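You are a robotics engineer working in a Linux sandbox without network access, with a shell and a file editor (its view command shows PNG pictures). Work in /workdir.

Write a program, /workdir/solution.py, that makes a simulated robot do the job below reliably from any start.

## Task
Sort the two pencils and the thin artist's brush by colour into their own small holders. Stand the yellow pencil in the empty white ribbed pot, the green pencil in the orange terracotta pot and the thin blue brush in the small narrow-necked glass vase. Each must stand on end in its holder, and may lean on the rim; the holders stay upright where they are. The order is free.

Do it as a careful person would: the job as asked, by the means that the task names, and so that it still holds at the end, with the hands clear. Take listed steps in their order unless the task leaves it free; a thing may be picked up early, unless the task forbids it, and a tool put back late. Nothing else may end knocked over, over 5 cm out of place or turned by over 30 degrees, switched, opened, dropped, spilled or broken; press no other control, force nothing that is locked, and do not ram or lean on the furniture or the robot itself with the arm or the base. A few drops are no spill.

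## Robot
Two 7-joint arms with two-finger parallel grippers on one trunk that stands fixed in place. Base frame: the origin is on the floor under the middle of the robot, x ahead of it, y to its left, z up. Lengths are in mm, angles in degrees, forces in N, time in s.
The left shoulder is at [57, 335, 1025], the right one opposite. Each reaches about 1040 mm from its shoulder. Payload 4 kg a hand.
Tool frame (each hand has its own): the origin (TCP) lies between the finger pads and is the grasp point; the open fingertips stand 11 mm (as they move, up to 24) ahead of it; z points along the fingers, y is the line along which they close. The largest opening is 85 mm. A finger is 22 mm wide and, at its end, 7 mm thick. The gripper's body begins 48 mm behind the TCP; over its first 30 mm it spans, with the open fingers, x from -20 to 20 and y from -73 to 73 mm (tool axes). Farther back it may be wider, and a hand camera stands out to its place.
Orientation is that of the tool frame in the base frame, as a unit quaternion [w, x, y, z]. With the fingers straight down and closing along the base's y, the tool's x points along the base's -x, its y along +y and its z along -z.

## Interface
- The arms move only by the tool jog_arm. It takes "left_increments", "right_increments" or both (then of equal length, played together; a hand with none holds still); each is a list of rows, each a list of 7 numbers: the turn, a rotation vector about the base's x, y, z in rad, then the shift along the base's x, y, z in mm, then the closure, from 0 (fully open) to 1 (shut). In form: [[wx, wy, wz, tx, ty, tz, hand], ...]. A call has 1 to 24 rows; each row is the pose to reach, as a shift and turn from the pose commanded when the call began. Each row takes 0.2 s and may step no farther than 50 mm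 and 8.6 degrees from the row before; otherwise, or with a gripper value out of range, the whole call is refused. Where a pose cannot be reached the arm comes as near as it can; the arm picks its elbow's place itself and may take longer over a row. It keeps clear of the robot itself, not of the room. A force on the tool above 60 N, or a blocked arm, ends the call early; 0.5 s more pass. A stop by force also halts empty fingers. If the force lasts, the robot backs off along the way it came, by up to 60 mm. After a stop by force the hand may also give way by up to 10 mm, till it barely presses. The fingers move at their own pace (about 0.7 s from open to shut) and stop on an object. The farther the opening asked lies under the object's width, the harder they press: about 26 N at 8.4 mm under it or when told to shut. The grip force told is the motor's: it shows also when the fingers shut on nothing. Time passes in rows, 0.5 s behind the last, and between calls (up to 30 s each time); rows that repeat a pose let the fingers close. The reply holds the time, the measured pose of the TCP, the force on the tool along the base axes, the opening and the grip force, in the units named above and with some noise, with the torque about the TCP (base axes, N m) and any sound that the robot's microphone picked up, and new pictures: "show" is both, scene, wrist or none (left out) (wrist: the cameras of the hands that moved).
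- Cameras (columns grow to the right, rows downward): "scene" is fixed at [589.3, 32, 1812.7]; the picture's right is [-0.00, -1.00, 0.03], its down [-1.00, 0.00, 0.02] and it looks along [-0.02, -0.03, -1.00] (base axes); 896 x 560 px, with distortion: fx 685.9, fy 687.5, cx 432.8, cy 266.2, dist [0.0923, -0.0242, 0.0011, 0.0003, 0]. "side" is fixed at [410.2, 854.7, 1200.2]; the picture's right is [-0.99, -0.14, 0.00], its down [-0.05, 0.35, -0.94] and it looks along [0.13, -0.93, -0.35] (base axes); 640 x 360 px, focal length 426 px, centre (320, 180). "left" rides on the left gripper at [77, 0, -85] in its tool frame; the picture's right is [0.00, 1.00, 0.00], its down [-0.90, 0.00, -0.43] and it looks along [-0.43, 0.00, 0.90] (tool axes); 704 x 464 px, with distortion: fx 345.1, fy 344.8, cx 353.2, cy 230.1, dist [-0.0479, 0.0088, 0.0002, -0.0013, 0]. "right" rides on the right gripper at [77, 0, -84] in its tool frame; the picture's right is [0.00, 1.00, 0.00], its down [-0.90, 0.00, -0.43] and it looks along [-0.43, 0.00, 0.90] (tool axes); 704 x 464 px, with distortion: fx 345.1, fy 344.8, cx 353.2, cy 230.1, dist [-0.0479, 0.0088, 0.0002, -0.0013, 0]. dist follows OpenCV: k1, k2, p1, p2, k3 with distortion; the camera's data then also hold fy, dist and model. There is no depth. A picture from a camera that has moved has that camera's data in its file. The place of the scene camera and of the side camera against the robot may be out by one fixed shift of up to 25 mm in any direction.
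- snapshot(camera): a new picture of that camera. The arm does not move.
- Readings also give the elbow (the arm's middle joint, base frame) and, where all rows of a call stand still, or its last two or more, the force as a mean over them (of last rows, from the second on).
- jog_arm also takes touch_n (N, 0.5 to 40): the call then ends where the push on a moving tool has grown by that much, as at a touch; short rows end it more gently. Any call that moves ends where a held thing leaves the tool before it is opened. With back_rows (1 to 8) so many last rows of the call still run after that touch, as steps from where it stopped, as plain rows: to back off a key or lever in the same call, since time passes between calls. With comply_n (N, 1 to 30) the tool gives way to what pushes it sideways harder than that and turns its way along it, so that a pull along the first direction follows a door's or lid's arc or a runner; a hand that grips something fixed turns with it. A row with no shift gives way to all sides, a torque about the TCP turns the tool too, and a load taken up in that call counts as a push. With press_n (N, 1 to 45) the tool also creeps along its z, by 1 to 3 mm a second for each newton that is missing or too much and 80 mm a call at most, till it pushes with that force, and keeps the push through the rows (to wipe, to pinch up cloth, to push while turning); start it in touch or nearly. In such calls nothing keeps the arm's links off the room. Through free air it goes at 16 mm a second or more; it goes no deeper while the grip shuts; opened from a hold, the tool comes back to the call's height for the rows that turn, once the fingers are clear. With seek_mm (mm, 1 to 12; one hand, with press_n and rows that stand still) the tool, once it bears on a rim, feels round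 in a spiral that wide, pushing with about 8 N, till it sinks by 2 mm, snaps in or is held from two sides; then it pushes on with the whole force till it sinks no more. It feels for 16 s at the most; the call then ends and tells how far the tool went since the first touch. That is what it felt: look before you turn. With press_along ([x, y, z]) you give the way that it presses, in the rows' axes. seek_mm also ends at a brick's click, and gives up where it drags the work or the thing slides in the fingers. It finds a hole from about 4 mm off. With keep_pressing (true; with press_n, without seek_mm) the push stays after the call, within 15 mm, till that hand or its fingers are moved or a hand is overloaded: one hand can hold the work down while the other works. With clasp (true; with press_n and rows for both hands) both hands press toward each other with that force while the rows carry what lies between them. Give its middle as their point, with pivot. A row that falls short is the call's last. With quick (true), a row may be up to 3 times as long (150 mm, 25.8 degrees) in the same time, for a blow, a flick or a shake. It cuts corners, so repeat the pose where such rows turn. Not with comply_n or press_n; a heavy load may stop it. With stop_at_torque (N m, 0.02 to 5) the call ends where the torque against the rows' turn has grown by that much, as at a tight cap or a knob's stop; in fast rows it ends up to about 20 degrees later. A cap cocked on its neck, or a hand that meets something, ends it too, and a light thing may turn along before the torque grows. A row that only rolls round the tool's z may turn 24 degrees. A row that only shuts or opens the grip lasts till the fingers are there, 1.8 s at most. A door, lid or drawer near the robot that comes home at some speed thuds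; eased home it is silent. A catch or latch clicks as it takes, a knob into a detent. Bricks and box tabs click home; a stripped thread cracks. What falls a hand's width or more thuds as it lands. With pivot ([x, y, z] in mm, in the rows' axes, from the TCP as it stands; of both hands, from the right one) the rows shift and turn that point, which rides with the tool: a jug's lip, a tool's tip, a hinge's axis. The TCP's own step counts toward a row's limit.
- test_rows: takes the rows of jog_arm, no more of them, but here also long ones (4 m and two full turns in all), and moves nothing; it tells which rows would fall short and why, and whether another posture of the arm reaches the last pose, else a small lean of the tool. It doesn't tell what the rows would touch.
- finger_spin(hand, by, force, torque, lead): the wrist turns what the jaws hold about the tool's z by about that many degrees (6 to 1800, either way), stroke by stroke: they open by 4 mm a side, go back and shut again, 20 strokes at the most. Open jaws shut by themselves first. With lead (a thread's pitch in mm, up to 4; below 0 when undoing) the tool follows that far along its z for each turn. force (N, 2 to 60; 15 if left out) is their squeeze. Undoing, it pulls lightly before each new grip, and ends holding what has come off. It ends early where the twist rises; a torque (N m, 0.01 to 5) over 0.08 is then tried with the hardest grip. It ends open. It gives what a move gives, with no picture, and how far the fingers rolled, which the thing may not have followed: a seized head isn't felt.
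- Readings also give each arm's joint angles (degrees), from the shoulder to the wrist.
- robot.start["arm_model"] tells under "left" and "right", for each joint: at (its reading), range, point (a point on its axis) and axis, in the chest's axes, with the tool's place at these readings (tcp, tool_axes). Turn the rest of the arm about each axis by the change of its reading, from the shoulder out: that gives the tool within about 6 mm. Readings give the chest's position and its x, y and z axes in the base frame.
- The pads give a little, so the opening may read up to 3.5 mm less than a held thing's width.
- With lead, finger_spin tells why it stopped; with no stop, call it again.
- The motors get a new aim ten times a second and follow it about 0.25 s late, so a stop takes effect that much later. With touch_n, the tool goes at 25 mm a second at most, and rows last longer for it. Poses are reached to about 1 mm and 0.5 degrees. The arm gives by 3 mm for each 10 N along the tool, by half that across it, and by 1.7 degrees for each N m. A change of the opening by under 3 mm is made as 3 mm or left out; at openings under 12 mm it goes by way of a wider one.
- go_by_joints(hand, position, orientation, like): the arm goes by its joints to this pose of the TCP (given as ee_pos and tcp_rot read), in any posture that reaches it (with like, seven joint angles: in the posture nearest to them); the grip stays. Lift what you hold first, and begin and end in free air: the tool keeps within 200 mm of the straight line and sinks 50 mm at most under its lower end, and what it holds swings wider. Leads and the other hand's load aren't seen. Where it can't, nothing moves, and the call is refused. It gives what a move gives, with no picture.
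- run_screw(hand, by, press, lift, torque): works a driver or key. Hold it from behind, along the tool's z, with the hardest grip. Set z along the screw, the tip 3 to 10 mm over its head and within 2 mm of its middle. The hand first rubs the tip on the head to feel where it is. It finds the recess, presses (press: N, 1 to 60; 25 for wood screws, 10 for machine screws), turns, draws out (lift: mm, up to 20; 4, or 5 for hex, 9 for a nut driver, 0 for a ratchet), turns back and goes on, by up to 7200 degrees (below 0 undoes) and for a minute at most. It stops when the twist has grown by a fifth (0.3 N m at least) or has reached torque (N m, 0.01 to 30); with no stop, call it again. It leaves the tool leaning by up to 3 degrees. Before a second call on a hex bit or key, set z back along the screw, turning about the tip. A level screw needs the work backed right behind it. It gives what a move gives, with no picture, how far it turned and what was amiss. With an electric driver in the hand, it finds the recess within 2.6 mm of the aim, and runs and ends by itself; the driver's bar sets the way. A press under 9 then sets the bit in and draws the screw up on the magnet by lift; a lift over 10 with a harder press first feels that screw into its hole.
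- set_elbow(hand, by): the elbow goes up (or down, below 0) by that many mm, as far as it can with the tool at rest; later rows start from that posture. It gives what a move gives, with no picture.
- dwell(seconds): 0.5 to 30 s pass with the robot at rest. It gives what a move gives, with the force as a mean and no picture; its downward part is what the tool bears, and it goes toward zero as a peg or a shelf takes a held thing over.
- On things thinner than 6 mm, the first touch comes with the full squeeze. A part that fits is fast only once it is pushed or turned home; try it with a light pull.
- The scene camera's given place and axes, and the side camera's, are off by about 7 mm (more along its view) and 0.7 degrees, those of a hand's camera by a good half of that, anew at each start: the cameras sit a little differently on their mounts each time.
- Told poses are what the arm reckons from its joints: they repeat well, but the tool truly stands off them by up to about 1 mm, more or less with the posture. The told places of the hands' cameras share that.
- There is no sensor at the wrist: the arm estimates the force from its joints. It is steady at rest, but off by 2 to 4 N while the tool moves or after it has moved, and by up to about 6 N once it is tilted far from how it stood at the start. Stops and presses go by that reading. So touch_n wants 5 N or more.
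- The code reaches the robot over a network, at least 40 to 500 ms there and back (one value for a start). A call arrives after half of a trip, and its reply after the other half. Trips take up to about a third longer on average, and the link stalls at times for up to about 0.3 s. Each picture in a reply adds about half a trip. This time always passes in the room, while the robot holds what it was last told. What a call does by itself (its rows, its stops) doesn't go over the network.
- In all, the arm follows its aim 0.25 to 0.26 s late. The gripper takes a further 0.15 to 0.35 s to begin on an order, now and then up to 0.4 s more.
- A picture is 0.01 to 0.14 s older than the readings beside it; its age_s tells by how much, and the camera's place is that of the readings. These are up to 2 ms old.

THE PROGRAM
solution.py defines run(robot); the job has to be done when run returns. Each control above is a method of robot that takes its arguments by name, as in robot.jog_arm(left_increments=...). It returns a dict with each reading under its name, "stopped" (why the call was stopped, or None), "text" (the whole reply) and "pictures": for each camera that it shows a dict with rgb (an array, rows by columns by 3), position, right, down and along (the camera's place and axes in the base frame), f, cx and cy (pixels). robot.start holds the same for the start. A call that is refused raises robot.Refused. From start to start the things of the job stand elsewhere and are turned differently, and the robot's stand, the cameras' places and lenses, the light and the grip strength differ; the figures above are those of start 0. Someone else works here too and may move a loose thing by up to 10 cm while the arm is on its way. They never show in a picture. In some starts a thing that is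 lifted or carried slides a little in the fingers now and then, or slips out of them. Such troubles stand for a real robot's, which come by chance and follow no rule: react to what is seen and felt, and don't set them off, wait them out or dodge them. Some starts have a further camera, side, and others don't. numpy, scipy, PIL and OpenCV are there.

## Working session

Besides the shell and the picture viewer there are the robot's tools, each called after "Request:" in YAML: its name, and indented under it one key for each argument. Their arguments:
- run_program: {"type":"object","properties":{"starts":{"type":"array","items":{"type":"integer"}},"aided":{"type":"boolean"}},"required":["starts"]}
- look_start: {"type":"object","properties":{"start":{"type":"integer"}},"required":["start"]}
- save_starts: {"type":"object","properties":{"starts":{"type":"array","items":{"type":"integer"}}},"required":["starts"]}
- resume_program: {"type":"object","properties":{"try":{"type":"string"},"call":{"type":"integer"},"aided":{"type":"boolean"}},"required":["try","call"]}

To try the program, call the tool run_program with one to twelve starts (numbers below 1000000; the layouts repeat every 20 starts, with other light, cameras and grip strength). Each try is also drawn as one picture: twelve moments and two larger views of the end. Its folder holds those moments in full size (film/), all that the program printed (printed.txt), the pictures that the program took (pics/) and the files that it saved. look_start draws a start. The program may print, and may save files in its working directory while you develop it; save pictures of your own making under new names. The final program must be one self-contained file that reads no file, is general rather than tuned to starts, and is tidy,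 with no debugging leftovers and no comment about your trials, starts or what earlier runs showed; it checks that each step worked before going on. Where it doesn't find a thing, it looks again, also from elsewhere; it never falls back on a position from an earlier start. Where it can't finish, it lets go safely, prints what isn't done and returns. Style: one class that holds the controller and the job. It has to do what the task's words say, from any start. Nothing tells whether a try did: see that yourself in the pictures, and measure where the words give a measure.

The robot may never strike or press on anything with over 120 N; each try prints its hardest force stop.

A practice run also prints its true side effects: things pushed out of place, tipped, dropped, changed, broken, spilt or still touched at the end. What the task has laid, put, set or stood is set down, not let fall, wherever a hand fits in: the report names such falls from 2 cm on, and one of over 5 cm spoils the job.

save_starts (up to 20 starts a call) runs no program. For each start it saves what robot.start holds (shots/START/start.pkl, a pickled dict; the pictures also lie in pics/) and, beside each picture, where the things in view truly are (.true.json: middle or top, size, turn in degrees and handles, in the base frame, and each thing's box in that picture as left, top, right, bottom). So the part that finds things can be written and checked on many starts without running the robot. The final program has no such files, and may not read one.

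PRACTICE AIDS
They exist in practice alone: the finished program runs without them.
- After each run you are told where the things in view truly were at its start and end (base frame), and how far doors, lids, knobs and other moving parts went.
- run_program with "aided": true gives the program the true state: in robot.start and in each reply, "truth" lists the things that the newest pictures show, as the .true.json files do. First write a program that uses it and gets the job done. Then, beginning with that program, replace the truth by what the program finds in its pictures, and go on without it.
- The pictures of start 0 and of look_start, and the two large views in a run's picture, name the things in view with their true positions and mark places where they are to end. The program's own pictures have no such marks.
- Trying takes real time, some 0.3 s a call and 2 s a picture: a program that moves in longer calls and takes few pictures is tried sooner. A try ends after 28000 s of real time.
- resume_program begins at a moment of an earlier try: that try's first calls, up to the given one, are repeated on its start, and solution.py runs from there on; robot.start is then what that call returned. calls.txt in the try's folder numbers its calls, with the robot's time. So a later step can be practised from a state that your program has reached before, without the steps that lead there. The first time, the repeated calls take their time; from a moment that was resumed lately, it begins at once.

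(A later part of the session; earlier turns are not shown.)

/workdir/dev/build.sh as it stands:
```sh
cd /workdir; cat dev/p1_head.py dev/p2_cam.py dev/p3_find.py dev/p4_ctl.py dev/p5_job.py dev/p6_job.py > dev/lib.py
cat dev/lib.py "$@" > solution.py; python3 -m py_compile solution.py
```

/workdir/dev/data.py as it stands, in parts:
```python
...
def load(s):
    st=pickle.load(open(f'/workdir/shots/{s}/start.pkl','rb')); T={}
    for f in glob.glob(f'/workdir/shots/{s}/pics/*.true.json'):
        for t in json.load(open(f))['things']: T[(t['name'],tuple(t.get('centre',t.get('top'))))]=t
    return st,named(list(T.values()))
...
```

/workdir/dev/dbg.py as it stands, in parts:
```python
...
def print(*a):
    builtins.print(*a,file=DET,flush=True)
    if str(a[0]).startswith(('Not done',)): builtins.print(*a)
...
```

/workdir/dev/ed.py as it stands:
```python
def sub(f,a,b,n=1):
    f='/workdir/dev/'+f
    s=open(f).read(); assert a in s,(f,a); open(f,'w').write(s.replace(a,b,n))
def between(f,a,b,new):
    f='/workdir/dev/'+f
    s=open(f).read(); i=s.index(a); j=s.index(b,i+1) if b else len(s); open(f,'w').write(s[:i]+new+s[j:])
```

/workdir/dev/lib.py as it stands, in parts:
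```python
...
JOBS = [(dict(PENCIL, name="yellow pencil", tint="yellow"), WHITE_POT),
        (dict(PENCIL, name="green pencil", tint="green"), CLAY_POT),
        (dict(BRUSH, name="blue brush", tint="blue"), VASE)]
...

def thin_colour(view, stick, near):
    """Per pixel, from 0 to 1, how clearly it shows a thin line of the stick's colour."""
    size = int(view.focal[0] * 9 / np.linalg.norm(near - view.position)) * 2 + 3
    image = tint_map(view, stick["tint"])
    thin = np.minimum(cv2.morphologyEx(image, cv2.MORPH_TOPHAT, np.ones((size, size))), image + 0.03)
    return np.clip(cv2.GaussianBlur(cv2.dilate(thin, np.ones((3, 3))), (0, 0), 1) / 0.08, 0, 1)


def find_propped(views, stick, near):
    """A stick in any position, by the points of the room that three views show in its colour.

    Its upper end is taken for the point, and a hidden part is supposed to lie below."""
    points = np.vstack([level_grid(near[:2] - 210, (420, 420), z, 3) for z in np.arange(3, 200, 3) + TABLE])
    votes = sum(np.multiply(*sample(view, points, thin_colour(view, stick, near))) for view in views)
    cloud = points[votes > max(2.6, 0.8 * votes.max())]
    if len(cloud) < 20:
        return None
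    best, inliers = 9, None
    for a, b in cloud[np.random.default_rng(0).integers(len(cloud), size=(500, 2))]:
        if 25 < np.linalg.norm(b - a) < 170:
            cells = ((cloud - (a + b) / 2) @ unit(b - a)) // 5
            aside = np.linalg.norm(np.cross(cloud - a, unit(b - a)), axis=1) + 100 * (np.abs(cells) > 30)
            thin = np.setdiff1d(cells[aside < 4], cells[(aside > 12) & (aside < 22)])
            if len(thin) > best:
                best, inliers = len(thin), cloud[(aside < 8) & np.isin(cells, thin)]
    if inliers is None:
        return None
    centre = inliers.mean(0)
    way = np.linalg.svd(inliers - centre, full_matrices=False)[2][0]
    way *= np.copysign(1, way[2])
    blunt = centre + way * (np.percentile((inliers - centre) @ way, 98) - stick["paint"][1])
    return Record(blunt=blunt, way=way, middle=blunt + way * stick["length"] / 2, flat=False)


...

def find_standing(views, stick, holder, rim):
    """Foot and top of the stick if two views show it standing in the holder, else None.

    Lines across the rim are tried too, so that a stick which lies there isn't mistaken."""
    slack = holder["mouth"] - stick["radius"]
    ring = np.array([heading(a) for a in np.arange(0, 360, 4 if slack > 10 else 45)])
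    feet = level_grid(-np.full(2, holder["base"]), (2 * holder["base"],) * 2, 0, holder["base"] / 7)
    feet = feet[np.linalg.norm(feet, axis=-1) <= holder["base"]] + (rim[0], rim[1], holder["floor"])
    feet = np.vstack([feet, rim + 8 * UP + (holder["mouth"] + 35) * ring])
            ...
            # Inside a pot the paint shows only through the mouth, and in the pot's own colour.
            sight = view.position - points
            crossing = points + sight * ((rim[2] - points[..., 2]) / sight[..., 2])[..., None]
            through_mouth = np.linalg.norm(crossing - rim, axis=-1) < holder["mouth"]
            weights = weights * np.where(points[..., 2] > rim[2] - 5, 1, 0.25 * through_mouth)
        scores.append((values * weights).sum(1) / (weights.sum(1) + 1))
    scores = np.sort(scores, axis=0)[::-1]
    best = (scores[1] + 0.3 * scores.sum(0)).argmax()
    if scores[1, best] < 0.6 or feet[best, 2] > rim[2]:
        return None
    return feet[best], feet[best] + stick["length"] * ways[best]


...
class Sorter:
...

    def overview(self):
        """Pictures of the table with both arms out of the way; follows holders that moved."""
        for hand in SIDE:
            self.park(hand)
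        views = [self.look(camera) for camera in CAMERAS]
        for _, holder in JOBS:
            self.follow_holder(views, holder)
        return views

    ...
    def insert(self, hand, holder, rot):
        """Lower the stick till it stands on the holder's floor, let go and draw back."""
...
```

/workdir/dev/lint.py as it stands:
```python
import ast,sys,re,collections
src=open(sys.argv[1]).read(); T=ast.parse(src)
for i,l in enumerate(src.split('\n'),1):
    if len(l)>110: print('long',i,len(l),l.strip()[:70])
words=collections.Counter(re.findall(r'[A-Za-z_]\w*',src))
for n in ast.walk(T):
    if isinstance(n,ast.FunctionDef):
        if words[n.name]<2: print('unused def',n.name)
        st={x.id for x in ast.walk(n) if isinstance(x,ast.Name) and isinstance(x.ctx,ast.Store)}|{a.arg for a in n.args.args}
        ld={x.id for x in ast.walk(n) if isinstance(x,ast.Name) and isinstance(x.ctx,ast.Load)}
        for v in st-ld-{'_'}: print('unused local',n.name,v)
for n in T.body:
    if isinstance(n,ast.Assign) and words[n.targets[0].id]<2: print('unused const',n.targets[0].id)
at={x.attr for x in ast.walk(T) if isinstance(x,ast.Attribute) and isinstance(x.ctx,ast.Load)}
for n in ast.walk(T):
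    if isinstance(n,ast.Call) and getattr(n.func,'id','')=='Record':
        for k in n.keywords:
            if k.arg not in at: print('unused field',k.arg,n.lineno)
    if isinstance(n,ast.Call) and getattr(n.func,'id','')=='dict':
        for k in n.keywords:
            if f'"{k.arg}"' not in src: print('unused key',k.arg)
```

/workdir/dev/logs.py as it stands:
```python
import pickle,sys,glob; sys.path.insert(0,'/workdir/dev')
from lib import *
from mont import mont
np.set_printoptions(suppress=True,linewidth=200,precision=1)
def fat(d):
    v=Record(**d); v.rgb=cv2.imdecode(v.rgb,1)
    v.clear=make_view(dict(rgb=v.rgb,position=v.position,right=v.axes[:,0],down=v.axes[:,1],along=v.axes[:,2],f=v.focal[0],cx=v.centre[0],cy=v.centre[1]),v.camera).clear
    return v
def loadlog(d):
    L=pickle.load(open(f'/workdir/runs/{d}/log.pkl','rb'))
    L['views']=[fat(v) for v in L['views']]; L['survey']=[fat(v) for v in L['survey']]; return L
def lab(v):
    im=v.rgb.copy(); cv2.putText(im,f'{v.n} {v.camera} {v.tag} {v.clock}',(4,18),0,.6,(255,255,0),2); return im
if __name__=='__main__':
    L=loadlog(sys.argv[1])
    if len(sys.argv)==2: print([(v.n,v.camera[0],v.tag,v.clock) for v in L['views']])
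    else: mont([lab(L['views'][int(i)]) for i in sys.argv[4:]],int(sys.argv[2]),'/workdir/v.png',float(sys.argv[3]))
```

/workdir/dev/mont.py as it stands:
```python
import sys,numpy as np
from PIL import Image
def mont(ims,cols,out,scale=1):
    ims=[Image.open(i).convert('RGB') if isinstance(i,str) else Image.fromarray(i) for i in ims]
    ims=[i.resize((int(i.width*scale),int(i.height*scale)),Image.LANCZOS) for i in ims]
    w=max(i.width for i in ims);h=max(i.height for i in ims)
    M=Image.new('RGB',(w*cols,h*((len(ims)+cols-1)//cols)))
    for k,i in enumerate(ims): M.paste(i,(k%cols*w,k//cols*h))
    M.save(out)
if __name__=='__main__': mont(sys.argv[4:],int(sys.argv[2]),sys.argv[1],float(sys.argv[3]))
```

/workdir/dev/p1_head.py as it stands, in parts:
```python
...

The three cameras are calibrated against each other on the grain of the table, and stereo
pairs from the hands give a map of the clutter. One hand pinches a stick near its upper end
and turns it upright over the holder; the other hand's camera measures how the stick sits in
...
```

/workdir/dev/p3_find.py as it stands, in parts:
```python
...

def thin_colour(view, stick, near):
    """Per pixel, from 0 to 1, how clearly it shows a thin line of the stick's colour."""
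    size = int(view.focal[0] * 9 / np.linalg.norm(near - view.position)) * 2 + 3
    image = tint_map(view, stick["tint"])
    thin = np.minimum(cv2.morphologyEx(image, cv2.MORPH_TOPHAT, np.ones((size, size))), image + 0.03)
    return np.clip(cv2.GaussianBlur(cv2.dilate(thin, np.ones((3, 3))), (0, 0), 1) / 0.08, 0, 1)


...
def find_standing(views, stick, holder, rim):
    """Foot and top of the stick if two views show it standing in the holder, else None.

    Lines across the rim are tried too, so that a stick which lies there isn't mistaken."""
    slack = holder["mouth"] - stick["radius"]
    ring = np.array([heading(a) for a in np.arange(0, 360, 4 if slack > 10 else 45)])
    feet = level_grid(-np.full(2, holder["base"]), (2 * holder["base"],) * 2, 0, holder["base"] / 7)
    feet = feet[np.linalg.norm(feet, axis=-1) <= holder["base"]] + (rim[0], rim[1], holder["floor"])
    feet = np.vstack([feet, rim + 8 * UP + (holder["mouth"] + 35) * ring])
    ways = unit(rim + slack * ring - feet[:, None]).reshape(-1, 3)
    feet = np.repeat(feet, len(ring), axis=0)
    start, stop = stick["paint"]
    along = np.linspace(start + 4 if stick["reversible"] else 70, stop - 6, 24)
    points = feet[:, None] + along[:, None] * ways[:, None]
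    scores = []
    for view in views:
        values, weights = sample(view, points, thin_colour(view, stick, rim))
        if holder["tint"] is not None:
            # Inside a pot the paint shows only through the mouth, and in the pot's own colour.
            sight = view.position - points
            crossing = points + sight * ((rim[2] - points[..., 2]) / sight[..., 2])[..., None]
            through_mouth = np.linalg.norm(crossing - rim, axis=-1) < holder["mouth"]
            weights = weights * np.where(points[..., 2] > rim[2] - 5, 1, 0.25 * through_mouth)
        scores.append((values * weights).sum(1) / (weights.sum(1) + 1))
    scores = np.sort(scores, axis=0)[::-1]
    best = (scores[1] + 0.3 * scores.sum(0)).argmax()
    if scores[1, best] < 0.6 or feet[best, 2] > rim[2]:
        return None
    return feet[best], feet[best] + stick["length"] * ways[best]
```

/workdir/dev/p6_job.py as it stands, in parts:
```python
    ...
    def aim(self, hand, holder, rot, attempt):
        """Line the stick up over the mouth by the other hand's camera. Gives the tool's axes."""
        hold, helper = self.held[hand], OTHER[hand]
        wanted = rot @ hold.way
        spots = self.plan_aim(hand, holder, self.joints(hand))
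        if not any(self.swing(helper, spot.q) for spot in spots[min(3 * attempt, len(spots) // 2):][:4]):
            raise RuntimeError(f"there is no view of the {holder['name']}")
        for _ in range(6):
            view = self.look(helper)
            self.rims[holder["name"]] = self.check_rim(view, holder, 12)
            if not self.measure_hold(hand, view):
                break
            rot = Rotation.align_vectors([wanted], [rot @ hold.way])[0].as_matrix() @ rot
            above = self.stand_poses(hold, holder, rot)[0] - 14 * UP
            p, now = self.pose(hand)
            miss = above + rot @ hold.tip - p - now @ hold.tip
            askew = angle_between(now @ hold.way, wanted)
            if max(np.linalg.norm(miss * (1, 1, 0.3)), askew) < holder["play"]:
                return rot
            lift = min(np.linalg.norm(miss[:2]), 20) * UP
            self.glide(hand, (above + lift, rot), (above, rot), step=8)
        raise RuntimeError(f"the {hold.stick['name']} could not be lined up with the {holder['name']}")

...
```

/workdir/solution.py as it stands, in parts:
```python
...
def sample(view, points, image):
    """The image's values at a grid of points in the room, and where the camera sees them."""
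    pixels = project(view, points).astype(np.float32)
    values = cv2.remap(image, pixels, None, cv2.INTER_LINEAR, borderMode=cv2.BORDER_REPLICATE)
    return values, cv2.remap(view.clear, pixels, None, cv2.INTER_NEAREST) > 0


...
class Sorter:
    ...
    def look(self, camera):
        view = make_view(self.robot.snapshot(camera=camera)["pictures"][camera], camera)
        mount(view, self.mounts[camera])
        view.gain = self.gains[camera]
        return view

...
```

View /workdir/v.png

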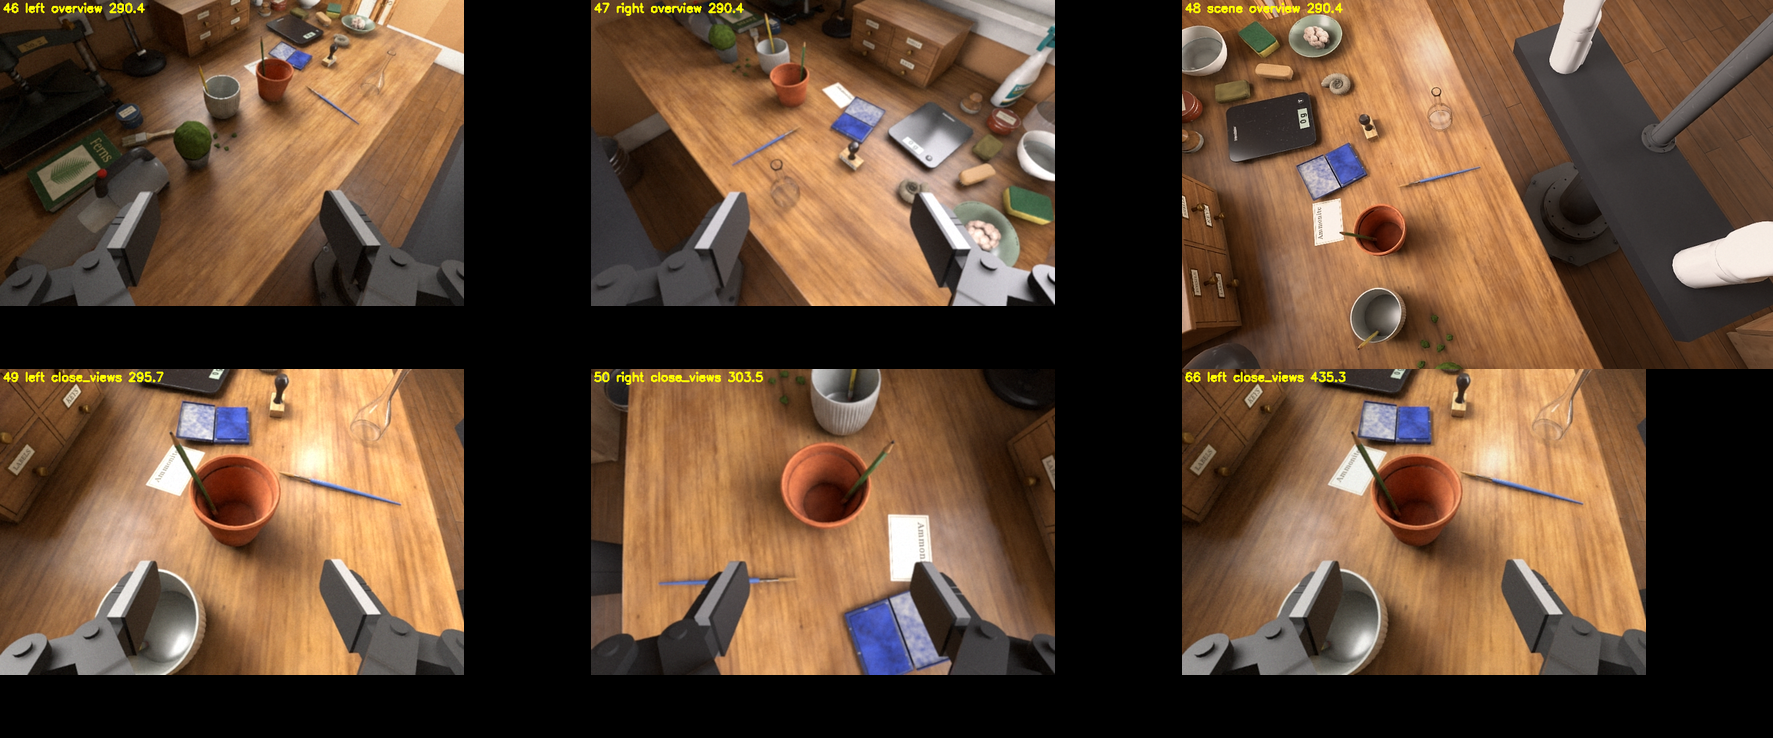

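```bash
cd /workdir; cat > dev/standeval.py <<'E'
import sys,glob,os; sys.path.insert(0,'/workdir/dev')
import lib
from logs import *
src=open('/workdir/dev/p3_find.py').read(); i=src.index('def thin_colour'); j=src.index('def find_propped'); k=src.index('def find_standing')
G=dict(vars(lib)); exec(src[i:j].replace('image + 0.03','image + FLOOR'),G)
exec(src[k:].replace('    if scores[1, best] < 0.6 or','    return scores[1,best]*(1 if feet[best,2]<rim[2] else -1)\n    if'),G)
rows=[]
for d in sorted(sum((glob.glob('runs/'+p) for p in sys.argv[2:]),[])):
    if not os.path.exists(d+'/log.pkl'): continue
    V=loadlog(os.path.basename(d))['views']; ins=set(); done=set()
    for i,v in enumerate(V):
        if v.tag=='insert': ins|={H['stick']['tint'] for H in v.held.values() if H}
        if v.tag=='overview' and v.camera=='scene':
            for stick,holder in JOBS:
              for st in ([stick]+[s for s,_ in JOBS if s is not stick and stick['tint'] in ins]):
                pos=st is stick and stick['tint'] in ins; key=(st['tint'],holder['name'],pos)
                if key in done or holder['name'] not in v.rims or st['tint']!='green': continue
                done.add(key); sc=[]
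                for f in (0.03,0.05,0.07):
                    G['FLOOR']=f; sc.append(G['find_standing'](V[i-2:i+1],st,holder,v.rims[holder['name']]))
                rows.append((d[5:],st['tint'],holder['name'][:5],pos,sc))
pickle.dump(rows,open(sys.argv[1],'wb'))
E
(python3 dev/standeval.py /tmp/a.pkl '018*' '022*' '023*' & python3 dev/standeval.py /tmp/b.pkl '017*' '027*' '028*'; wait); python3 - <<'E'
import pickle,numpy as np
np.set_printoptions(suppress=True,linewidth=200,precision=2)
R=pickle.load(open('/tmp/a.pkl','rb'))+pickle.load(open('/tmp/b.pkl','rb'))
for key in sorted({r[1:4] for r in R}):
    S=np.array([r[4] for r in R if r[1:4]==key]); print(key,len(S))
    for k in range(3): print('    ',np.percentile(S[:,k],[0,5,15,50,85,95,100]),(S[:,k]>=.6).sum())
E
```

```text
('green', 'glass', False) 40
     [-0.07 -0.05 -0.02  0.    0.    0.04  0.05] 0
     [-0.18 -0.14  0.03  0.07  0.15  0.16  0.18] 0
     [-0.36  0.2   0.23  0.28  0.35  0.37  0.39] 0
('green', 'terra', False) 44
     [-0.04 -0.02  0.    0.    0.04  0.05  0.08] 0
     [-0.07 -0.06 -0.04  0.    0.06  0.08  0.14] 0
     [-0.11 -0.1  -0.08  0.    0.07  0.1   0.16] 0
('green', 'terra', True) 43
     [0.1  0.41 0.61 0.79 0.86 0.88 0.92] 36
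     [0.29 0.56 0.72 0.84 0.89 0.9  0.93] 38
     [0.5  0.73 0.79 0.87 0.9  0.91 0.93] 42
('green', 'white', False) 43
     [-0.23 -0.22 -0.18 -0.11  0.17  0.21  0.32] 0
     [-0.29 -0.27 -0.24 -0.2   0.2   0.29  0.4 ] 0
     [-0.34 -0.32 -0.29 -0.23  0.32  0.35  0.44] 0
```

```bash
cd /workdir/dev && python3 - <<'E'
from ed import *
sub('p3_find.py','''def thin_colour(view, stick, near):
    """Per pixel, from 0 to 1, how clearly it shows a thin line of the stick's colour."""''','''def thin_colour(view, stick, near, benefit=0.03):
    """Per pixel, from 0 to 1, how clearly it shows a thin line of the stick's colour.

    benefit is the tint that is granted to a line which shows no colour at all."""''')
sub('p3_find.py','np.ones((size, size))), image + 0.03)','np.ones((size, size))), image + benefit)')
sub('p3_find.py','''    scores = []
    for view in views:
        values, weights = sample(view, points, thin_colour(view, stick, rim))
''','''    benefit = 0.07 if stick["tint"] == "green" else 0.03  # Against the light, green is nearly black.
    scores = []
    for view in views:
        values, weights = sample(view, points, thin_colour(view, stick, rim, benefit))
''')
sub('p6_job.py','''        for _ in range(6):
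            view = self.look(helper)''','''        for play in np.linspace(1, 1.75, 6) * holder["play"]:
            view = self.look(helper)''')
sub('p6_job.py','askew) < holder["play"]:','askew) < play:')
sub('p1_head.py','''The three cameras are calibrated against each other on the grain of the table, and stereo
pairs from the hands give a map of the clutter.''','''The three cameras are calibrated against each other on the grain of the table, and stereo
views from the hands give a map of the clutter.''')
E
sh build.sh; python3 lint.py ../solution.py; cd ..; grep -n "open(\|pickle\|truth\|start [0-9]\|print(" solution.py; grep -n "#" solution.py | grep -v -- "-----"; wc -l solution.py; cp solution.py dev/candidate1.py
```

```text
unused def __init__
237:def footprint(view, points):
250:    return np.clip(grain, -0.08, 0.08), seen & (footprint(view, points) < 3.6)
468:    return Record(blunt=blunt, way=way, middle=middle, flat=True, blur=float(footprint(view, middle)))
525:    seen = np.float32(seen & (footprint(view, wide) < 1.2 * gap))
1333:                print(f"Lining up again: {trouble}.")
1470:                print(f"Trying again: {trouble}.")
1474:            print(f"Not done: the {stick['name']} does not stand in the {holder['name']}.")
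40:# Holders: heights of rim and floor; radii of the rim's ridge, of the mouth and of the floor;
41:# the outline as stacked cylinders (radius, top); how well a stick must be lined up (play); and
42:# the lean and the foot's offset from the middle with which it comes to rest against the rim.
50:# Sticks: whole length, the painted part and the place of the grip, all measured from the
51:# blunt end (the eraser, or the tail of the handle); and how much paint may be too faint to see.
593:    benefit = 0.07 if stick["tint"] == "green" else 0.03  # Against the light, green is nearly black.
598:            # Inside a pot the paint shows only through the mouth, and in the pot's own colour.
760:            # Held up by a push too soft to count as a touch: take the pressure off.
1474 solution.py
```

Request:
run_program:
  starts: [200,201,203,204,205,206,207,208,209,211]
  aided: false

```text
start 200: the program ran to its end; ended at 391 s after 156 calls; force stops 0; side effects: none; picture: runs/029_start200/film.png
truly, at the start (base frame, mm): pencil middle [583.0, 273.0, 764.0], turned 102.0 degrees; ribbed pot middle [775.0, 104.0, 807.0], turned -91.0 degrees; pencil middle [584.0, 39.0, 764.0], turned -55.0 degrees; spare pot top [789.0, -54.0, 767.0], turned 173.0 degrees; art brush middle [580.0, -80.0, 765.0], turned 0.0 degrees; bud vase top [457.0, -224.0, 772.0], turned -62.0 degrees; bud vase middle [457.0, -224.0, 835.0], turned -62.0 degrees; small moss ball middle [745.0, 335.0, 850.0], turned -90.0 degrees; rubber stamp middle [725.0, -320.0, 799.0], turned -90.0 degrees
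truly, at the end (base frame, mm): pencil middle [816.0, 84.0, 851.0], turned -22.0 degrees; ribbed pot middle [775.0, 104.0, 807.0], turned -91.0 degrees; pencil middle [812.0, -56.0, 832.0], turned -1.0 degrees; spare pot top [789.0, -54.0, 767.0], turned 173.0 degrees; art brush middle [457.0, -224.0, 885.0], turned 97.0 degrees; bud vase top [457.0, -224.0, 772.0], turned -62.0 degrees; hand vacuum power button middle [766.0, 533.0, 912.0], slid to -0.0 (shut 0.0, open 2.0)
truly, parts that move: left table drawer slides from 0 (shut) to 290 (open) mm: 0 at the start, 0 to 0 on the way, 0 at the end; hand vacuum power button slides from 0 (shut) to 2 (open) mm: -0 at the start, -0 to -0 on the way, -0 at the end; ink pad lid turns from 0 (shut) to 172 (open) degrees: 172 at the start, 172 to 172 on the way, 172 at the end; specimen scale tare button slides from 0 (shut) to 2 (open) mm: -0 at the start, -0 to -0 on the way, -0 at the end; fossils drawer slides from 0 (shut) to 150 (open) mm: 0 at the start, 0 to 0 on the way, 0 at the end
Trying again: the yellow pencil has slipped out of the fingers.

start 201: the program ran to its end; ended at 308 s after 137 calls; force stops 0; side effects: none; picture: runs/029_start201/film.png
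truly, at the start (base frame, mm): pencil middle [580.0, 167.0, 764.0], turned 161.0 degrees; ribbed pot middle [795.0, 122.0, 807.0], turned -18.0 degrees; pencil middle [459.0, 49.0, 764.0], turned 55.0 degrees; spare pot top [707.0, -51.0, 767.0], turned -100.0 degrees; art brush middle [510.0, -186.0, 765.0], turned -56.0 degrees; bud vase top [656.0, -224.0, 772.0], turned 85.0 degrees; bud vase middle [656.0, -224.0, 835.0], turned 85.0 degrees; small moss ball middle [695.0, 335.0, 850.0], turned -90.0 degrees; moss crumb middle [682.0, 203.0, 764.0], turned -59.0 degrees; moss crumb middle [664.0, 253.0, 763.0], turned -22.0 degrees; rubber stamp middle [675.0, -320.0, 799.0], turned -90.0 degrees; moss crumb middle [690.0, 265.0, 764.0], turned 2.0 degrees; terracotta pot middle [707.0, -51.0, 809.0], turned -100.0 degrees; grey pot middle [695.0, 335.0, 791.0], turned -90.0 degrees; moss crumb middle [720.0, 244.0, 764.0], turned -75.0 degrees
truly, at the end (base frame, mm): pencil middle [819.0, 161.0, 851.0], turned 63.0 degrees; ribbed pot middle [795.0, 122.0, 807.0], turned -18.0 degrees; pencil middle [751.0, -33.0, 852.0], turned 29.0 degrees; spare pot top [707.0, -51.0, 767.0], turned -100.0 degrees; art brush middle [656.0, -224.0, 884.0], turned -29.0 degrees; bud vase top [656.0, -224.0, 772.0], turned 85.0 degrees; hand vacuum power button middle [716.0, 533.0, 912.0], slid to -0.0 (shut 0.0, open 2.0)
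truly, parts that move: hand vacuum power button slides from 0 (shut) to 2 (open) mm: -0 at the start, -0 to -0 on the way, -0 at the end; specimen scale tare button slides from 0 (shut) to 2 (open) mm: -0 at the start, -0 to -0 on the way, -0 at the end; ink pad lid turns from 0 (shut) to 172 (open) degrees: 172 at the start, 172 to 172 on the way, 172 at the end

start 203: the program ran to its end; ended at 797 s after 299 calls; force stops 0; side effects: none; picture: runs/029_start203/film.png
truly, at the start (base frame, mm): pencil middle [557.0, 294.0, 764.0], turned 110.0 degrees; ribbed pot middle [822.0, 175.0, 807.0], turned -12.0 degrees; pencil middle [543.0, 60.0, 764.0], turned -132.0 degrees; spare pot top [786.0, 18.0, 767.0], turned -80.0 degrees; art brush middle [656.0, 32.0, 765.0], turned 75.0 degrees; bud vase top [623.0, -344.0, 772.0], turned 117.0 degrees; bud vase middle [623.0, -344.0, 835.0], turned 117.0 degrees
truly, at the end (base frame, mm): pencil middle [867.0, 165.0, 851.0], turned -19.0 degrees; ribbed pot middle [822.0, 175.0, 807.0], turned -12.0 degrees; pencil middle [831.0, 37.0, 852.0], turned 23.0 degrees; spare pot top [786.0, 18.0, 767.0], turned -80.0 degrees; art brush middle [624.0, -343.0, 885.0], turned 150.0 degrees; bud vase top [623.0, -344.0, 772.0], turned 117.0 degrees
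truly, parts that move: hand vacuum power button slides from 0 (shut) to 2 (open) mm: -0 at the start, -0 to -0 on the way, -0 at the end; ink pad lid turns from 0 (shut) to 172 (open) degrees: 172 at the start, 172 to 172 on the way, 172 at the end; specimen scale tare button slides from 0 (shut) to 2 (open) mm: -0 at the start, -0 to -0 on the way, -0 at the end
Trying again: the yellow pencil is not where it was seen.
Trying again: the blue brush is not where it was seen.
Trying again: the blue brush is not where it was seen.
Trying again: the blue brush is not where it was seen.
Trying again: the blue brush is not where it was seen.
Trying again: the blue brush has slipped out of the fingers.
Trying again: the blue brush has slipped out of the fingers.
Trying again: the blue brush has slipped out of the fingers.

start 204: the program ran to its end; ended at 303 s after 135 calls; force stops 0; side effects: none; picture: runs/029_start204/film.png
truly, at the start (base frame, mm): pencil middle [441.0, 178.0, 764.0], turned 44.0 degrees; ribbed pot middle [730.0, 48.0, 807.0], turned 88.0 degrees; pencil middle [490.0, 19.0, 764.0], turned 153.0 degrees; spare pot top [730.0, -100.0, 767.0], turned -90.0 degrees; art brush middle [492.0, -176.0, 765.0], turned 126.0 degrees; bud vase top [455.0, -372.0, 772.0], turned 47.0 degrees; bud vase middle [455.0, -372.0, 835.0], turned 47.0 degrees; rubber stamp middle [675.0, -370.0, 799.0], turned -90.0 degrees; terracotta pot middle [730.0, -100.0, 809.0], turned -90.0 degrees
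truly, at the end (base frame, mm): pencil middle [769.0, 26.0, 852.0], turned -22.0 degrees; ribbed pot middle [730.0, 48.0, 807.0], turned 88.0 degrees; pencil middle [777.0, -89.0, 851.0], turned 30.0 degrees; spare pot top [730.0, -100.0, 767.0], turned -90.0 degrees; art brush middle [455.0, -372.0, 885.0], turned 72.0 degrees; bud vase top [455.0, -372.0, 772.0], turned 47.0 degrees; bud vase middle [455.0, -372.0, 835.0], turned 47.0 degrees; hand vacuum power button middle [716.0, 483.0, 912.0], slid to -0.0 (shut 0.0, open 2.0)
truly, parts that move: hand vacuum power button slides from 0 (shut) to 2 (open) mm: -0 at the start, -0 to -0 on the way, -0 at the end; specimen scale tare button slides from 0 (shut) to 2 (open) mm: -0 at the start, -0 to -0 on the way, -0 at the end; ink pad lid turns from 0 (shut) to 172 (open) degrees: 172 at the start, 172 to 172 on the way, 172 at the end

start 205: the program ran to its end; ended at 342 s after 136 calls; force stops 0; side effects: none; picture: runs/029_start205/film.png
truly, at the start (base frame, mm): pencil middle [550.0, 318.0, 764.0], turned 123.0 degrees; ribbed pot middle [797.0, 159.0, 807.0], turned -29.0 degrees; pencil middle [431.0, 125.0, 764.0], turned -79.0 degrees; spare pot top [734.0, -13.0, 767.0], turned -9.0 degrees; art brush middle [378.0, -20.0, 765.0], turned 92.0 degrees; bud vase top [579.0, -124.0, 772.0], turned 117.0 degrees; small moss ball middle [695.0, 385.0, 850.0], turned -90.0 degrees; bud vase middle [579.0, -124.0, 835.0], turned 117.0 degrees; moss crumb middle [664.0, 303.0, 763.0], turned -22.0 degrees; moss crumb middle [682.0, 253.0, 764.0], turned -59.0 degrees; grey pot middle [695.0, 385.0, 791.0], turned -90.0 degrees; moss crumb middle [690.0, 315.0, 764.0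], turned 2.0 degrees; moss crumb middle [720.0, 294.0, 764.0], turned -75.0 degrees; moss crumb middle [742.0, 329.0, 764.0], turned 8.0 degrees; left table drawer middle [585.0, 400.0, 670.0], slid to 0.0 (shut 0.0, open 290.0); rubber stamp middle [675.0, -270.0, 799.0], turned -90.0 degrees
truly, at the end (base frame, mm): pencil middle [840.0, 146.0, 852.0], turned -3.0 degrees; ribbed pot middle [797.0, 159.0, 807.0], turned -29.0 degrees; pencil middle [774.0, 11.0, 851.0], turned 31.0 degrees; spare pot top [734.0, -13.0, 767.0], turned -9.0 degrees; art brush middle [578.0, -123.0, 884.0], turned 108.0 degrees; bud vase top [579.0, -124.0, 772.0], turned 117.0 degrees; hand vacuum power button middle [716.0, 583.0, 912.0], slid to -0.0 (shut 0.0, open 2.0); small moss ball middle [695.0, 385.0, 850.0], turned -90.0 degrees
truly, parts that move: left table drawer slides from 0 (shut) to 290 (open) mm: 0 at the start, 0 to 0 on the way, 0 at the end; hand vacuum power button slides from 0 (shut) to 2 (open) mm: -0 at the start, -0 to -0 on the way, -0 at the end; specimen scale tare button slides from 0 (shut) to 2 (open) mm: -0 at the start, -0 to -0 on the way, -0 at the end; right table drawer slides from 0 (shut) to 290 (open) mm: 0 at the start, 0 to 0 on the way, 0 at the end; ink pad lid turns from 0 (shut) to 172 (open) degrees: 172 at the start, 172 to 172 on the way, 172 at the end; fossils drawer slides from 0 (shut) to 150 (open) mm: 0 at the start, 0 to 0 on the way, 0 at the end

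start 206: the program ran to its end; ended at 302 s after 142 calls; force stops 0; side effects: none; picture: runs/029_start206/film.png
truly, at the start (base frame, mm): pencil middle [565.0, 241.0, 764.0], turned 178.0 degrees; ribbed pot middle [747.0, 105.0, 807.0], turned 59.0 degrees; pencil middle [418.0, 99.0, 764.0], turned -114.0 degrees; spare pot top [730.0, -50.0, 767.0], turned -90.0 degrees; art brush middle [475.0, -79.0, 765.0], turned 15.0 degrees; bud vase top [521.0, -345.0, 772.0], turned -68.0 degrees; bud vase middle [521.0, -345.0, 835.0], turned -68.0 degrees; small moss ball middle [695.0, 335.0, 850.0], turned -90.0 degrees; moss crumb middle [664.0, 253.0, 763.0], turned -22.0 degrees; rubber stamp middle [675.0, -320.0, 799.0], turned -90.0 degrees; grey pot middle [695.0, 335.0, 791.0], turned -90.0 degrees; moss crumb middle [682.0, 203.0, 764.0], turned -59.0 degrees; moss crumb middle [690.0, 265.0, 764.0], turned 2.0 degrees; moss crumb middle [720.0, 244.0, 764.0], turned -75.0 degrees; hand vacuum power button middle [716.0, 533.0, 912.0], slid to -0.0 (shut 0.0, open 2.0); moss crumb middle [742.0, 279.0, 764.0], turned 8.0 degrees
truly, at the end (base frame, mm): pencil middle [762.0, 147.0, 851.0], turned 79.0 degrees; ribbed pot middle [747.0, 105.0, 807.0], turned 59.0 degrees; pencil middle [738.0, -97.0, 852.0], turned -80.0 degrees; spare pot top [730.0, -50.0, 767.0], turned -90.0 degrees; art brush middle [521.0, -345.0, 885.0], turned -62.0 degrees; bud vase top [521.0, -345.0, 772.0], turned -68.0 degrees; hand vacuum power button middle [716.0, 533.0, 912.0], slid to -0.0 (shut 0.0, open 2.0); bud vase middle [521.0, -345.0, 835.0], turned -68.0 degrees
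truly, parts that move: hand vacuum power button slides from 0 (shut) to 2 (open) mm: -0 at the start, -0 to -0 on the way, -0 at the end; specimen scale tare button slides from 0 (shut) to 2 (open) mm: -0 at the start, -0 to -0 on the way, -0 at the end; ink pad lid turns from 0 (shut) to 172 (open) degrees: 172 at the start, 172 to 172 on the way, 172 at the end

start 207: the program ran to its end; ended at 391 s after 150 calls; force stops 0; side effects: none; picture: runs/029_start207/film.png
truly, at the start (base frame, mm): pencil middle [563.0, 165.0, 764.0], turned -43.0 degrees; ribbed pot middle [810.0, 130.0, 807.0], turned -90.0 degrees; pencil middle [495.0, 54.0, 764.0], turned -6.0 degrees; spare pot top [709.0, -70.0, 767.0], turned 110.0 degrees; art brush middle [493.0, -70.0, 765.0], turned -35.0 degrees; bud vase top [409.0, -259.0, 772.0], turned -2.0 degrees; bud vase middle [409.0, -259.0, 835.0], turned -2.0 degrees; terracotta pot middle [709.0, -70.0, 809.0], turned 110.0 degrees; rubber stamp middle [675.0, -320.0, 799.0], turned -90.0 degrees; small moss ball middle [695.0, 335.0, 850.0], turned -90.0 degrees
truly, at the end (base frame, mm): pencil middle [855.0, 120.0, 851.0], turned -13.0 degrees; ribbed pot middle [810.0, 130.0, 807.0], turned -90.0 degrees; pencil middle [753.0, -52.0, 852.0], turned 24.0 degrees; spare pot top [709.0, -70.0, 767.0], turned 111.0 degrees; art brush middle [410.0, -260.0, 885.0], turned 47.0 degrees; bud vase top [409.0, -259.0, 772.0], turned -2.0 degrees; hand vacuum power button middle [716.0, 533.0, 912.0], slid to -0.0 (shut 0.0, open 2.0); bud vase middle [409.0, -259.0, 835.0], turned -2.0 degrees
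truly, parts that move: hand vacuum power button slides from 0 (shut) to 2 (open) mm: -0 at the start, -0 to -0 on the way, -0 at the end; specimen scale tare button slides from 0 (shut) to 2 (open) mm: -0 at the start, -0 to -0 on the way, -0 at the end; ink pad lid turns from 0 (shut) to 172 (open) degrees: 172 at the start, 172 to 172 on the way, 172 at the end; fossils drawer slides from 0 (shut) to 150 (open) mm: 0 at the start, 0 to 0 on the way, 0 at the end
Trying again: the yellow pencil is not where it was seen.

start 208: the program ran to its end; ended at 652 s after 284 calls; force stops 0; side effects: none; picture: runs/029_start208/film.png
truly, at the start (base frame, mm): pencil middle [467.0, 185.0, 764.0], turned 42.0 degrees; ribbed pot middle [719.0, 35.0, 807.0], turned 87.0 degrees; pencil middle [458.0, -3.0, 764.0], turned -108.0 degrees; spare pot top [680.0, -100.0, 767.0], turned -90.0 degrees; art brush middle [570.0, -184.0, 765.0], turned 98.0 degrees; bud vase top [519.0, -469.0, 772.0], turned -50.0 degrees; small moss ball middle [645.0, 285.0, 850.0], turned -90.0 degrees; moss crumb middle [614.0, 203.0, 763.0], turned -22.0 degrees; moss crumb middle [632.0, 153.0, 764.0], turned -59.0 degrees; moss crumb middle [640.0, 215.0, 764.0], turned 2.0 degrees; grey pot middle [645.0, 285.0, 791.0], turned -90.0 degrees; moss crumb middle [670.0, 194.0, 764.0], turned -75.0 degrees; moss crumb middle [692.0, 229.0, 764.0], turned 8.0 degrees; terracotta pot middle [680.0, -100.0, 809.0], turned -90.0 degrees; bud vase middle [519.0, -469.0, 835.0], turned -50.0 degrees
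truly, at the end (base frame, mm): pencil middle [758.0, 59.0, 851.0], turned 23.0 degrees; ribbed pot middle [719.0, 35.0, 807.0], turned 87.0 degrees; pencil middle [719.0, -127.0, 851.0], turned -33.0 degrees; spare pot top [680.0, -100.0, 767.0], turned -90.0 degrees; art brush middle [518.0, -468.0, 885.0], turned -136.0 degrees; bud vase top [519.0, -469.0, 772.0], turned -50.0 degrees; hand vacuum power button middle [666.0, 483.0, 912.0], slid to -0.0 (shut 0.0, open 2.0); bud vase middle [519.0, -469.0, 835.0], turned -50.0 degrees; hand vacuum middle [660.0, 563.0, 836.0], turned -86.0 degrees; small moss ball middle [645.0, 285.0, 850.0], turned -90.0 degrees
truly, parts that move: hand vacuum power button slides from 0 (shut) to 2 (open) mm: -0 at the start, -0 to -0 on the way, -0 at the end; ink pad lid turns from 0 (shut) to 172 (open) degrees: 172 at the start, 172 to 172 on the way, 172 at the end; specimen scale tare button slides from 0 (shut) to 2 (open) mm: -0 at the start, -0 to -0 on the way, -0 at the end
Trying again: the fingers missed the blue brush.

start 209: the program ran to its end; ended at 335 s after 137 calls; force stops 0; side effects: none; picture: runs/029_start209/film.png
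truly, at the start (base frame, mm): pencil middle [575.0, 160.0, 764.0], turned 116.0 degrees; ribbed pot middle [965.0, -18.0, 807.0], turned 8.0 degrees; pencil middle [547.0, -18.0, 764.0], turned -180.0 degrees; spare pot top [778.0, 137.0, 767.0], turned -111.0 degrees; art brush middle [541.0, -200.0, 765.0], turned 110.0 degrees; bud vase top [688.0, -15.0, 772.0], turned 74.0 degrees; small moss ball middle [695.0, 335.0, 850.0], turned -90.0 degrees; moss crumb middle [664.0, 253.0, 763.0], turned -22.0 degrees; moss crumb middle [682.0, 203.0, 764.0], turned -59.0 degrees; bud vase middle [688.0, -15.0, 835.0], turned 74.0 degrees; moss crumb middle [690.0, 265.0, 764.0], turned 2.0 degrees; rubber stamp middle [675.0, -320.0, 799.0], turned -90.0 degrees; grey pot middle [695.0, 335.0, 791.0], turned -90.0 degrees; moss crumb middle [720.0, 244.0, 764.0], turned -75.0 degrees; terracotta pot middle [778.0, 137.0, 809.0], turned -111.0 degrees
truly, at the end (base frame, mm): pencil middle [982.0, -61.0, 851.0], turned -55.0 degrees; ribbed pot middle [965.0, -18.0, 807.0], turned 8.0 degrees; pencil middle [821.0, 118.0, 852.0], turned -20.0 degrees; spare pot top [778.0, 137.0, 767.0], turned -111.0 degrees; art brush middle [688.0, -16.0, 885.0], turned 26.0 degrees; bud vase top [688.0, -15.0, 772.0], turned 74.0 degrees; hand vacuum power button middle [716.0, 533.0, 912.0], slid to -0.0 (shut 0.0, open 2.0)
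truly, parts that move: hand vacuum power button slides from 0 (shut) to 2 (open) mm: -0 at the start, -0 to -0 on the way, -0 at the end; specimen scale tare button slides from 0 (shut) to 2 (open) mm: -0 at the start, -0 to -0 on the way, -0 at the end; fossils drawer slides from 0 (shut) to 150 (open) mm: 0 at the start, 0 to 0 on the way, 0 at the end; ink pad lid turns from 0 (shut) to 172 (open) degrees: 172 at the start, 172 to 172 on the way, 172 at the end; labels drawer slides from 0 (shut) to 150 (open) mm: 0 at the start, 0 to 0 on the way, 0 at the end; shells drawer slides from 0 (shut) to 150 (open) mm: 0 at the start, 0 to 0 on the way, 0 at the end; keys drawer slides from 0 (shut) to 150 (open) mm: 0 at the start, 0 to 0 on the way, 0 at the end

start 211: the program ran to its end; ended at 331 s after 150 calls; force stops 0; side effects: none; picture: runs/029_start211/film.png
truly, at the start (base frame, mm): pencil middle [547.0, 199.0, 764.0], turned 169.0 degrees; ribbed pot middle [785.0, 151.0, 807.0], turned 81.0 degrees; pencil middle [506.0, 33.0, 764.0], turned 119.0 degrees; spare pot top [723.0, -18.0, 767.0], turned -178.0 degrees; art brush middle [547.0, -118.0, 765.0], turned -7.0 degrees; bud vase top [484.0, -275.0, 772.0], turned 152.0 degrees; bud vase middle [484.0, -275.0, 835.0], turned 152.0 degrees; rubber stamp middle [675.0, -320.0, 799.0], turned -90.0 degrees
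truly, at the end (base frame, mm): pencil middle [810.0, 189.0, 852.0], turned 67.0 degrees; ribbed pot middle [785.0, 151.0, 807.0], turned 81.0 degrees; pencil middle [767.0, -2.0, 851.0], turned 28.0 degrees; spare pot top [723.0, -18.0, 767.0], turned -178.0 degrees; art brush middle [484.0, -275.0, 885.0], turned 168.0 degrees; bud vase top [484.0, -275.0, 772.0], turned 152.0 degrees; hand vacuum power button middle [716.0, 533.0, 912.0], slid to -0.0 (shut 0.0, open 2.0); bud vase middle [484.0, -275.0, 835.0], turned 152.0 degrees
truly, parts that move: hand vacuum power button slides from 0 (shut) to 2 (open) mm: -0 at the start, -0 to -0 on the way, -0 at the end; specimen scale tare button slides from 0 (shut) to 2 (open) mm: -0 at the start, -0 to -0 on the way, -0 at the end; ink pad lid turns from 0 (shut) to 172 (open) degrees: 172 at the start, 172 to 172 on the way, 172 at the end
Trying again: the blue brush has slipped out of the fingers.
```

```bash
cd /workdir && ls && cmp solution.py dev/candidate1.py && wc solution.py && ls -d */ | head -50 && ls tries 2>/dev/null | tail -15
```

```text
__pycache__
dev
m0.png
m1.png
m2.png
m3.png
m4.png
pics
runs
shots
solution.py
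start0
tab.py
v.png
w.png
 1474  9451 75645 solution.py
__pycache__/
dev/
pics/
runs/
shots/
start0/
```

```bash
cd /workdir && ls runs | tail -14 && ls runs/029*203* runs/029*203*/pics | head -120; cat runs/029*203*/printed.txt
```

```text
028_start117
028_start129
028_start142
028_start149
029_start200
029_start201
029_start203
029_start204
029_start205
029_start206
029_start207
029_start208
029_start209
029_start211
runs/029_start203:
calls.txt
film
film.png
pics
printed.txt
solution.py

runs/029_start203/pics:
000_left.json
000_left.png
000_right.json
000_right.png
000_scene.json
000_scene.png
000_side.json
000_side.png
005_left.json
005_left.png
009_left.json
009_left.png
012_left.json
012_left.png
014_left.json
014_left.png
018_left.json
018_left.png
021_left.json
021_left.png
023_left.json
023_left.png
027_left.json
027_left.png
031_right.json
031_right.png
035_right.json
035_right.png
038_right.json
038_right.png
040_right.json
040_right.png
044_right.json
044_right.png
047_right.json
047_right.png
049_right.json
049_right.png
053_right.json
053_right.png
054_scene.json
054_scene.png
055_left.json
055_left.png
057_right.json
057_right.png
058_scene.json
058_scene.png
064_left.json
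064_left.png
066_left.json
066_left.png
075_left.json
075_left.png
076_right.json
076_right.png
077_scene.json
077_scene.png
082_left.json
082_left.png
084_left.json
084_left.png
095_right.json
095_right.png
098_right.json
098_right.png
100_right.json
100_right.png
111_left.json
111_left.png
112_right.json
112_right.png
113_scene.json
113_scene.png
116_left.json
116_left.png
118_left.json
118_left.png
129_right.json
129_right.png
131_right.json
131_right.png
133_right.json
133_right.png
144_left.json
144_left.png
145_right.json
145_right.png
146_scene.json
146_scene.png
150_left.json
150_left.png
153_left.json
153_left.png
161_left.json
161_left.png
162_right.json
162_right.png
163_scene.json
163_scene.png
167_left.json
167_left.png
169_left.json
169_left.png
177_left.json
177_left.png
178_right.json
178_right.png
180_scene.json
180_scene.png
184_left.json
Trying again: the yellow pencil is not where it was seen.
Trying again: the blue brush is not where it was seen.
Trying again: the blue brush is not where it was seen.
Trying again: the blue brush is not where it was seen.
Trying again: the blue brush is not where it was seen.
Trying again: the blue brush has slipped out of the fingers.
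Trying again: the blue brush has slipped out of the fingers.
Trying again: the blue brush has slipped out of the fingers.
```

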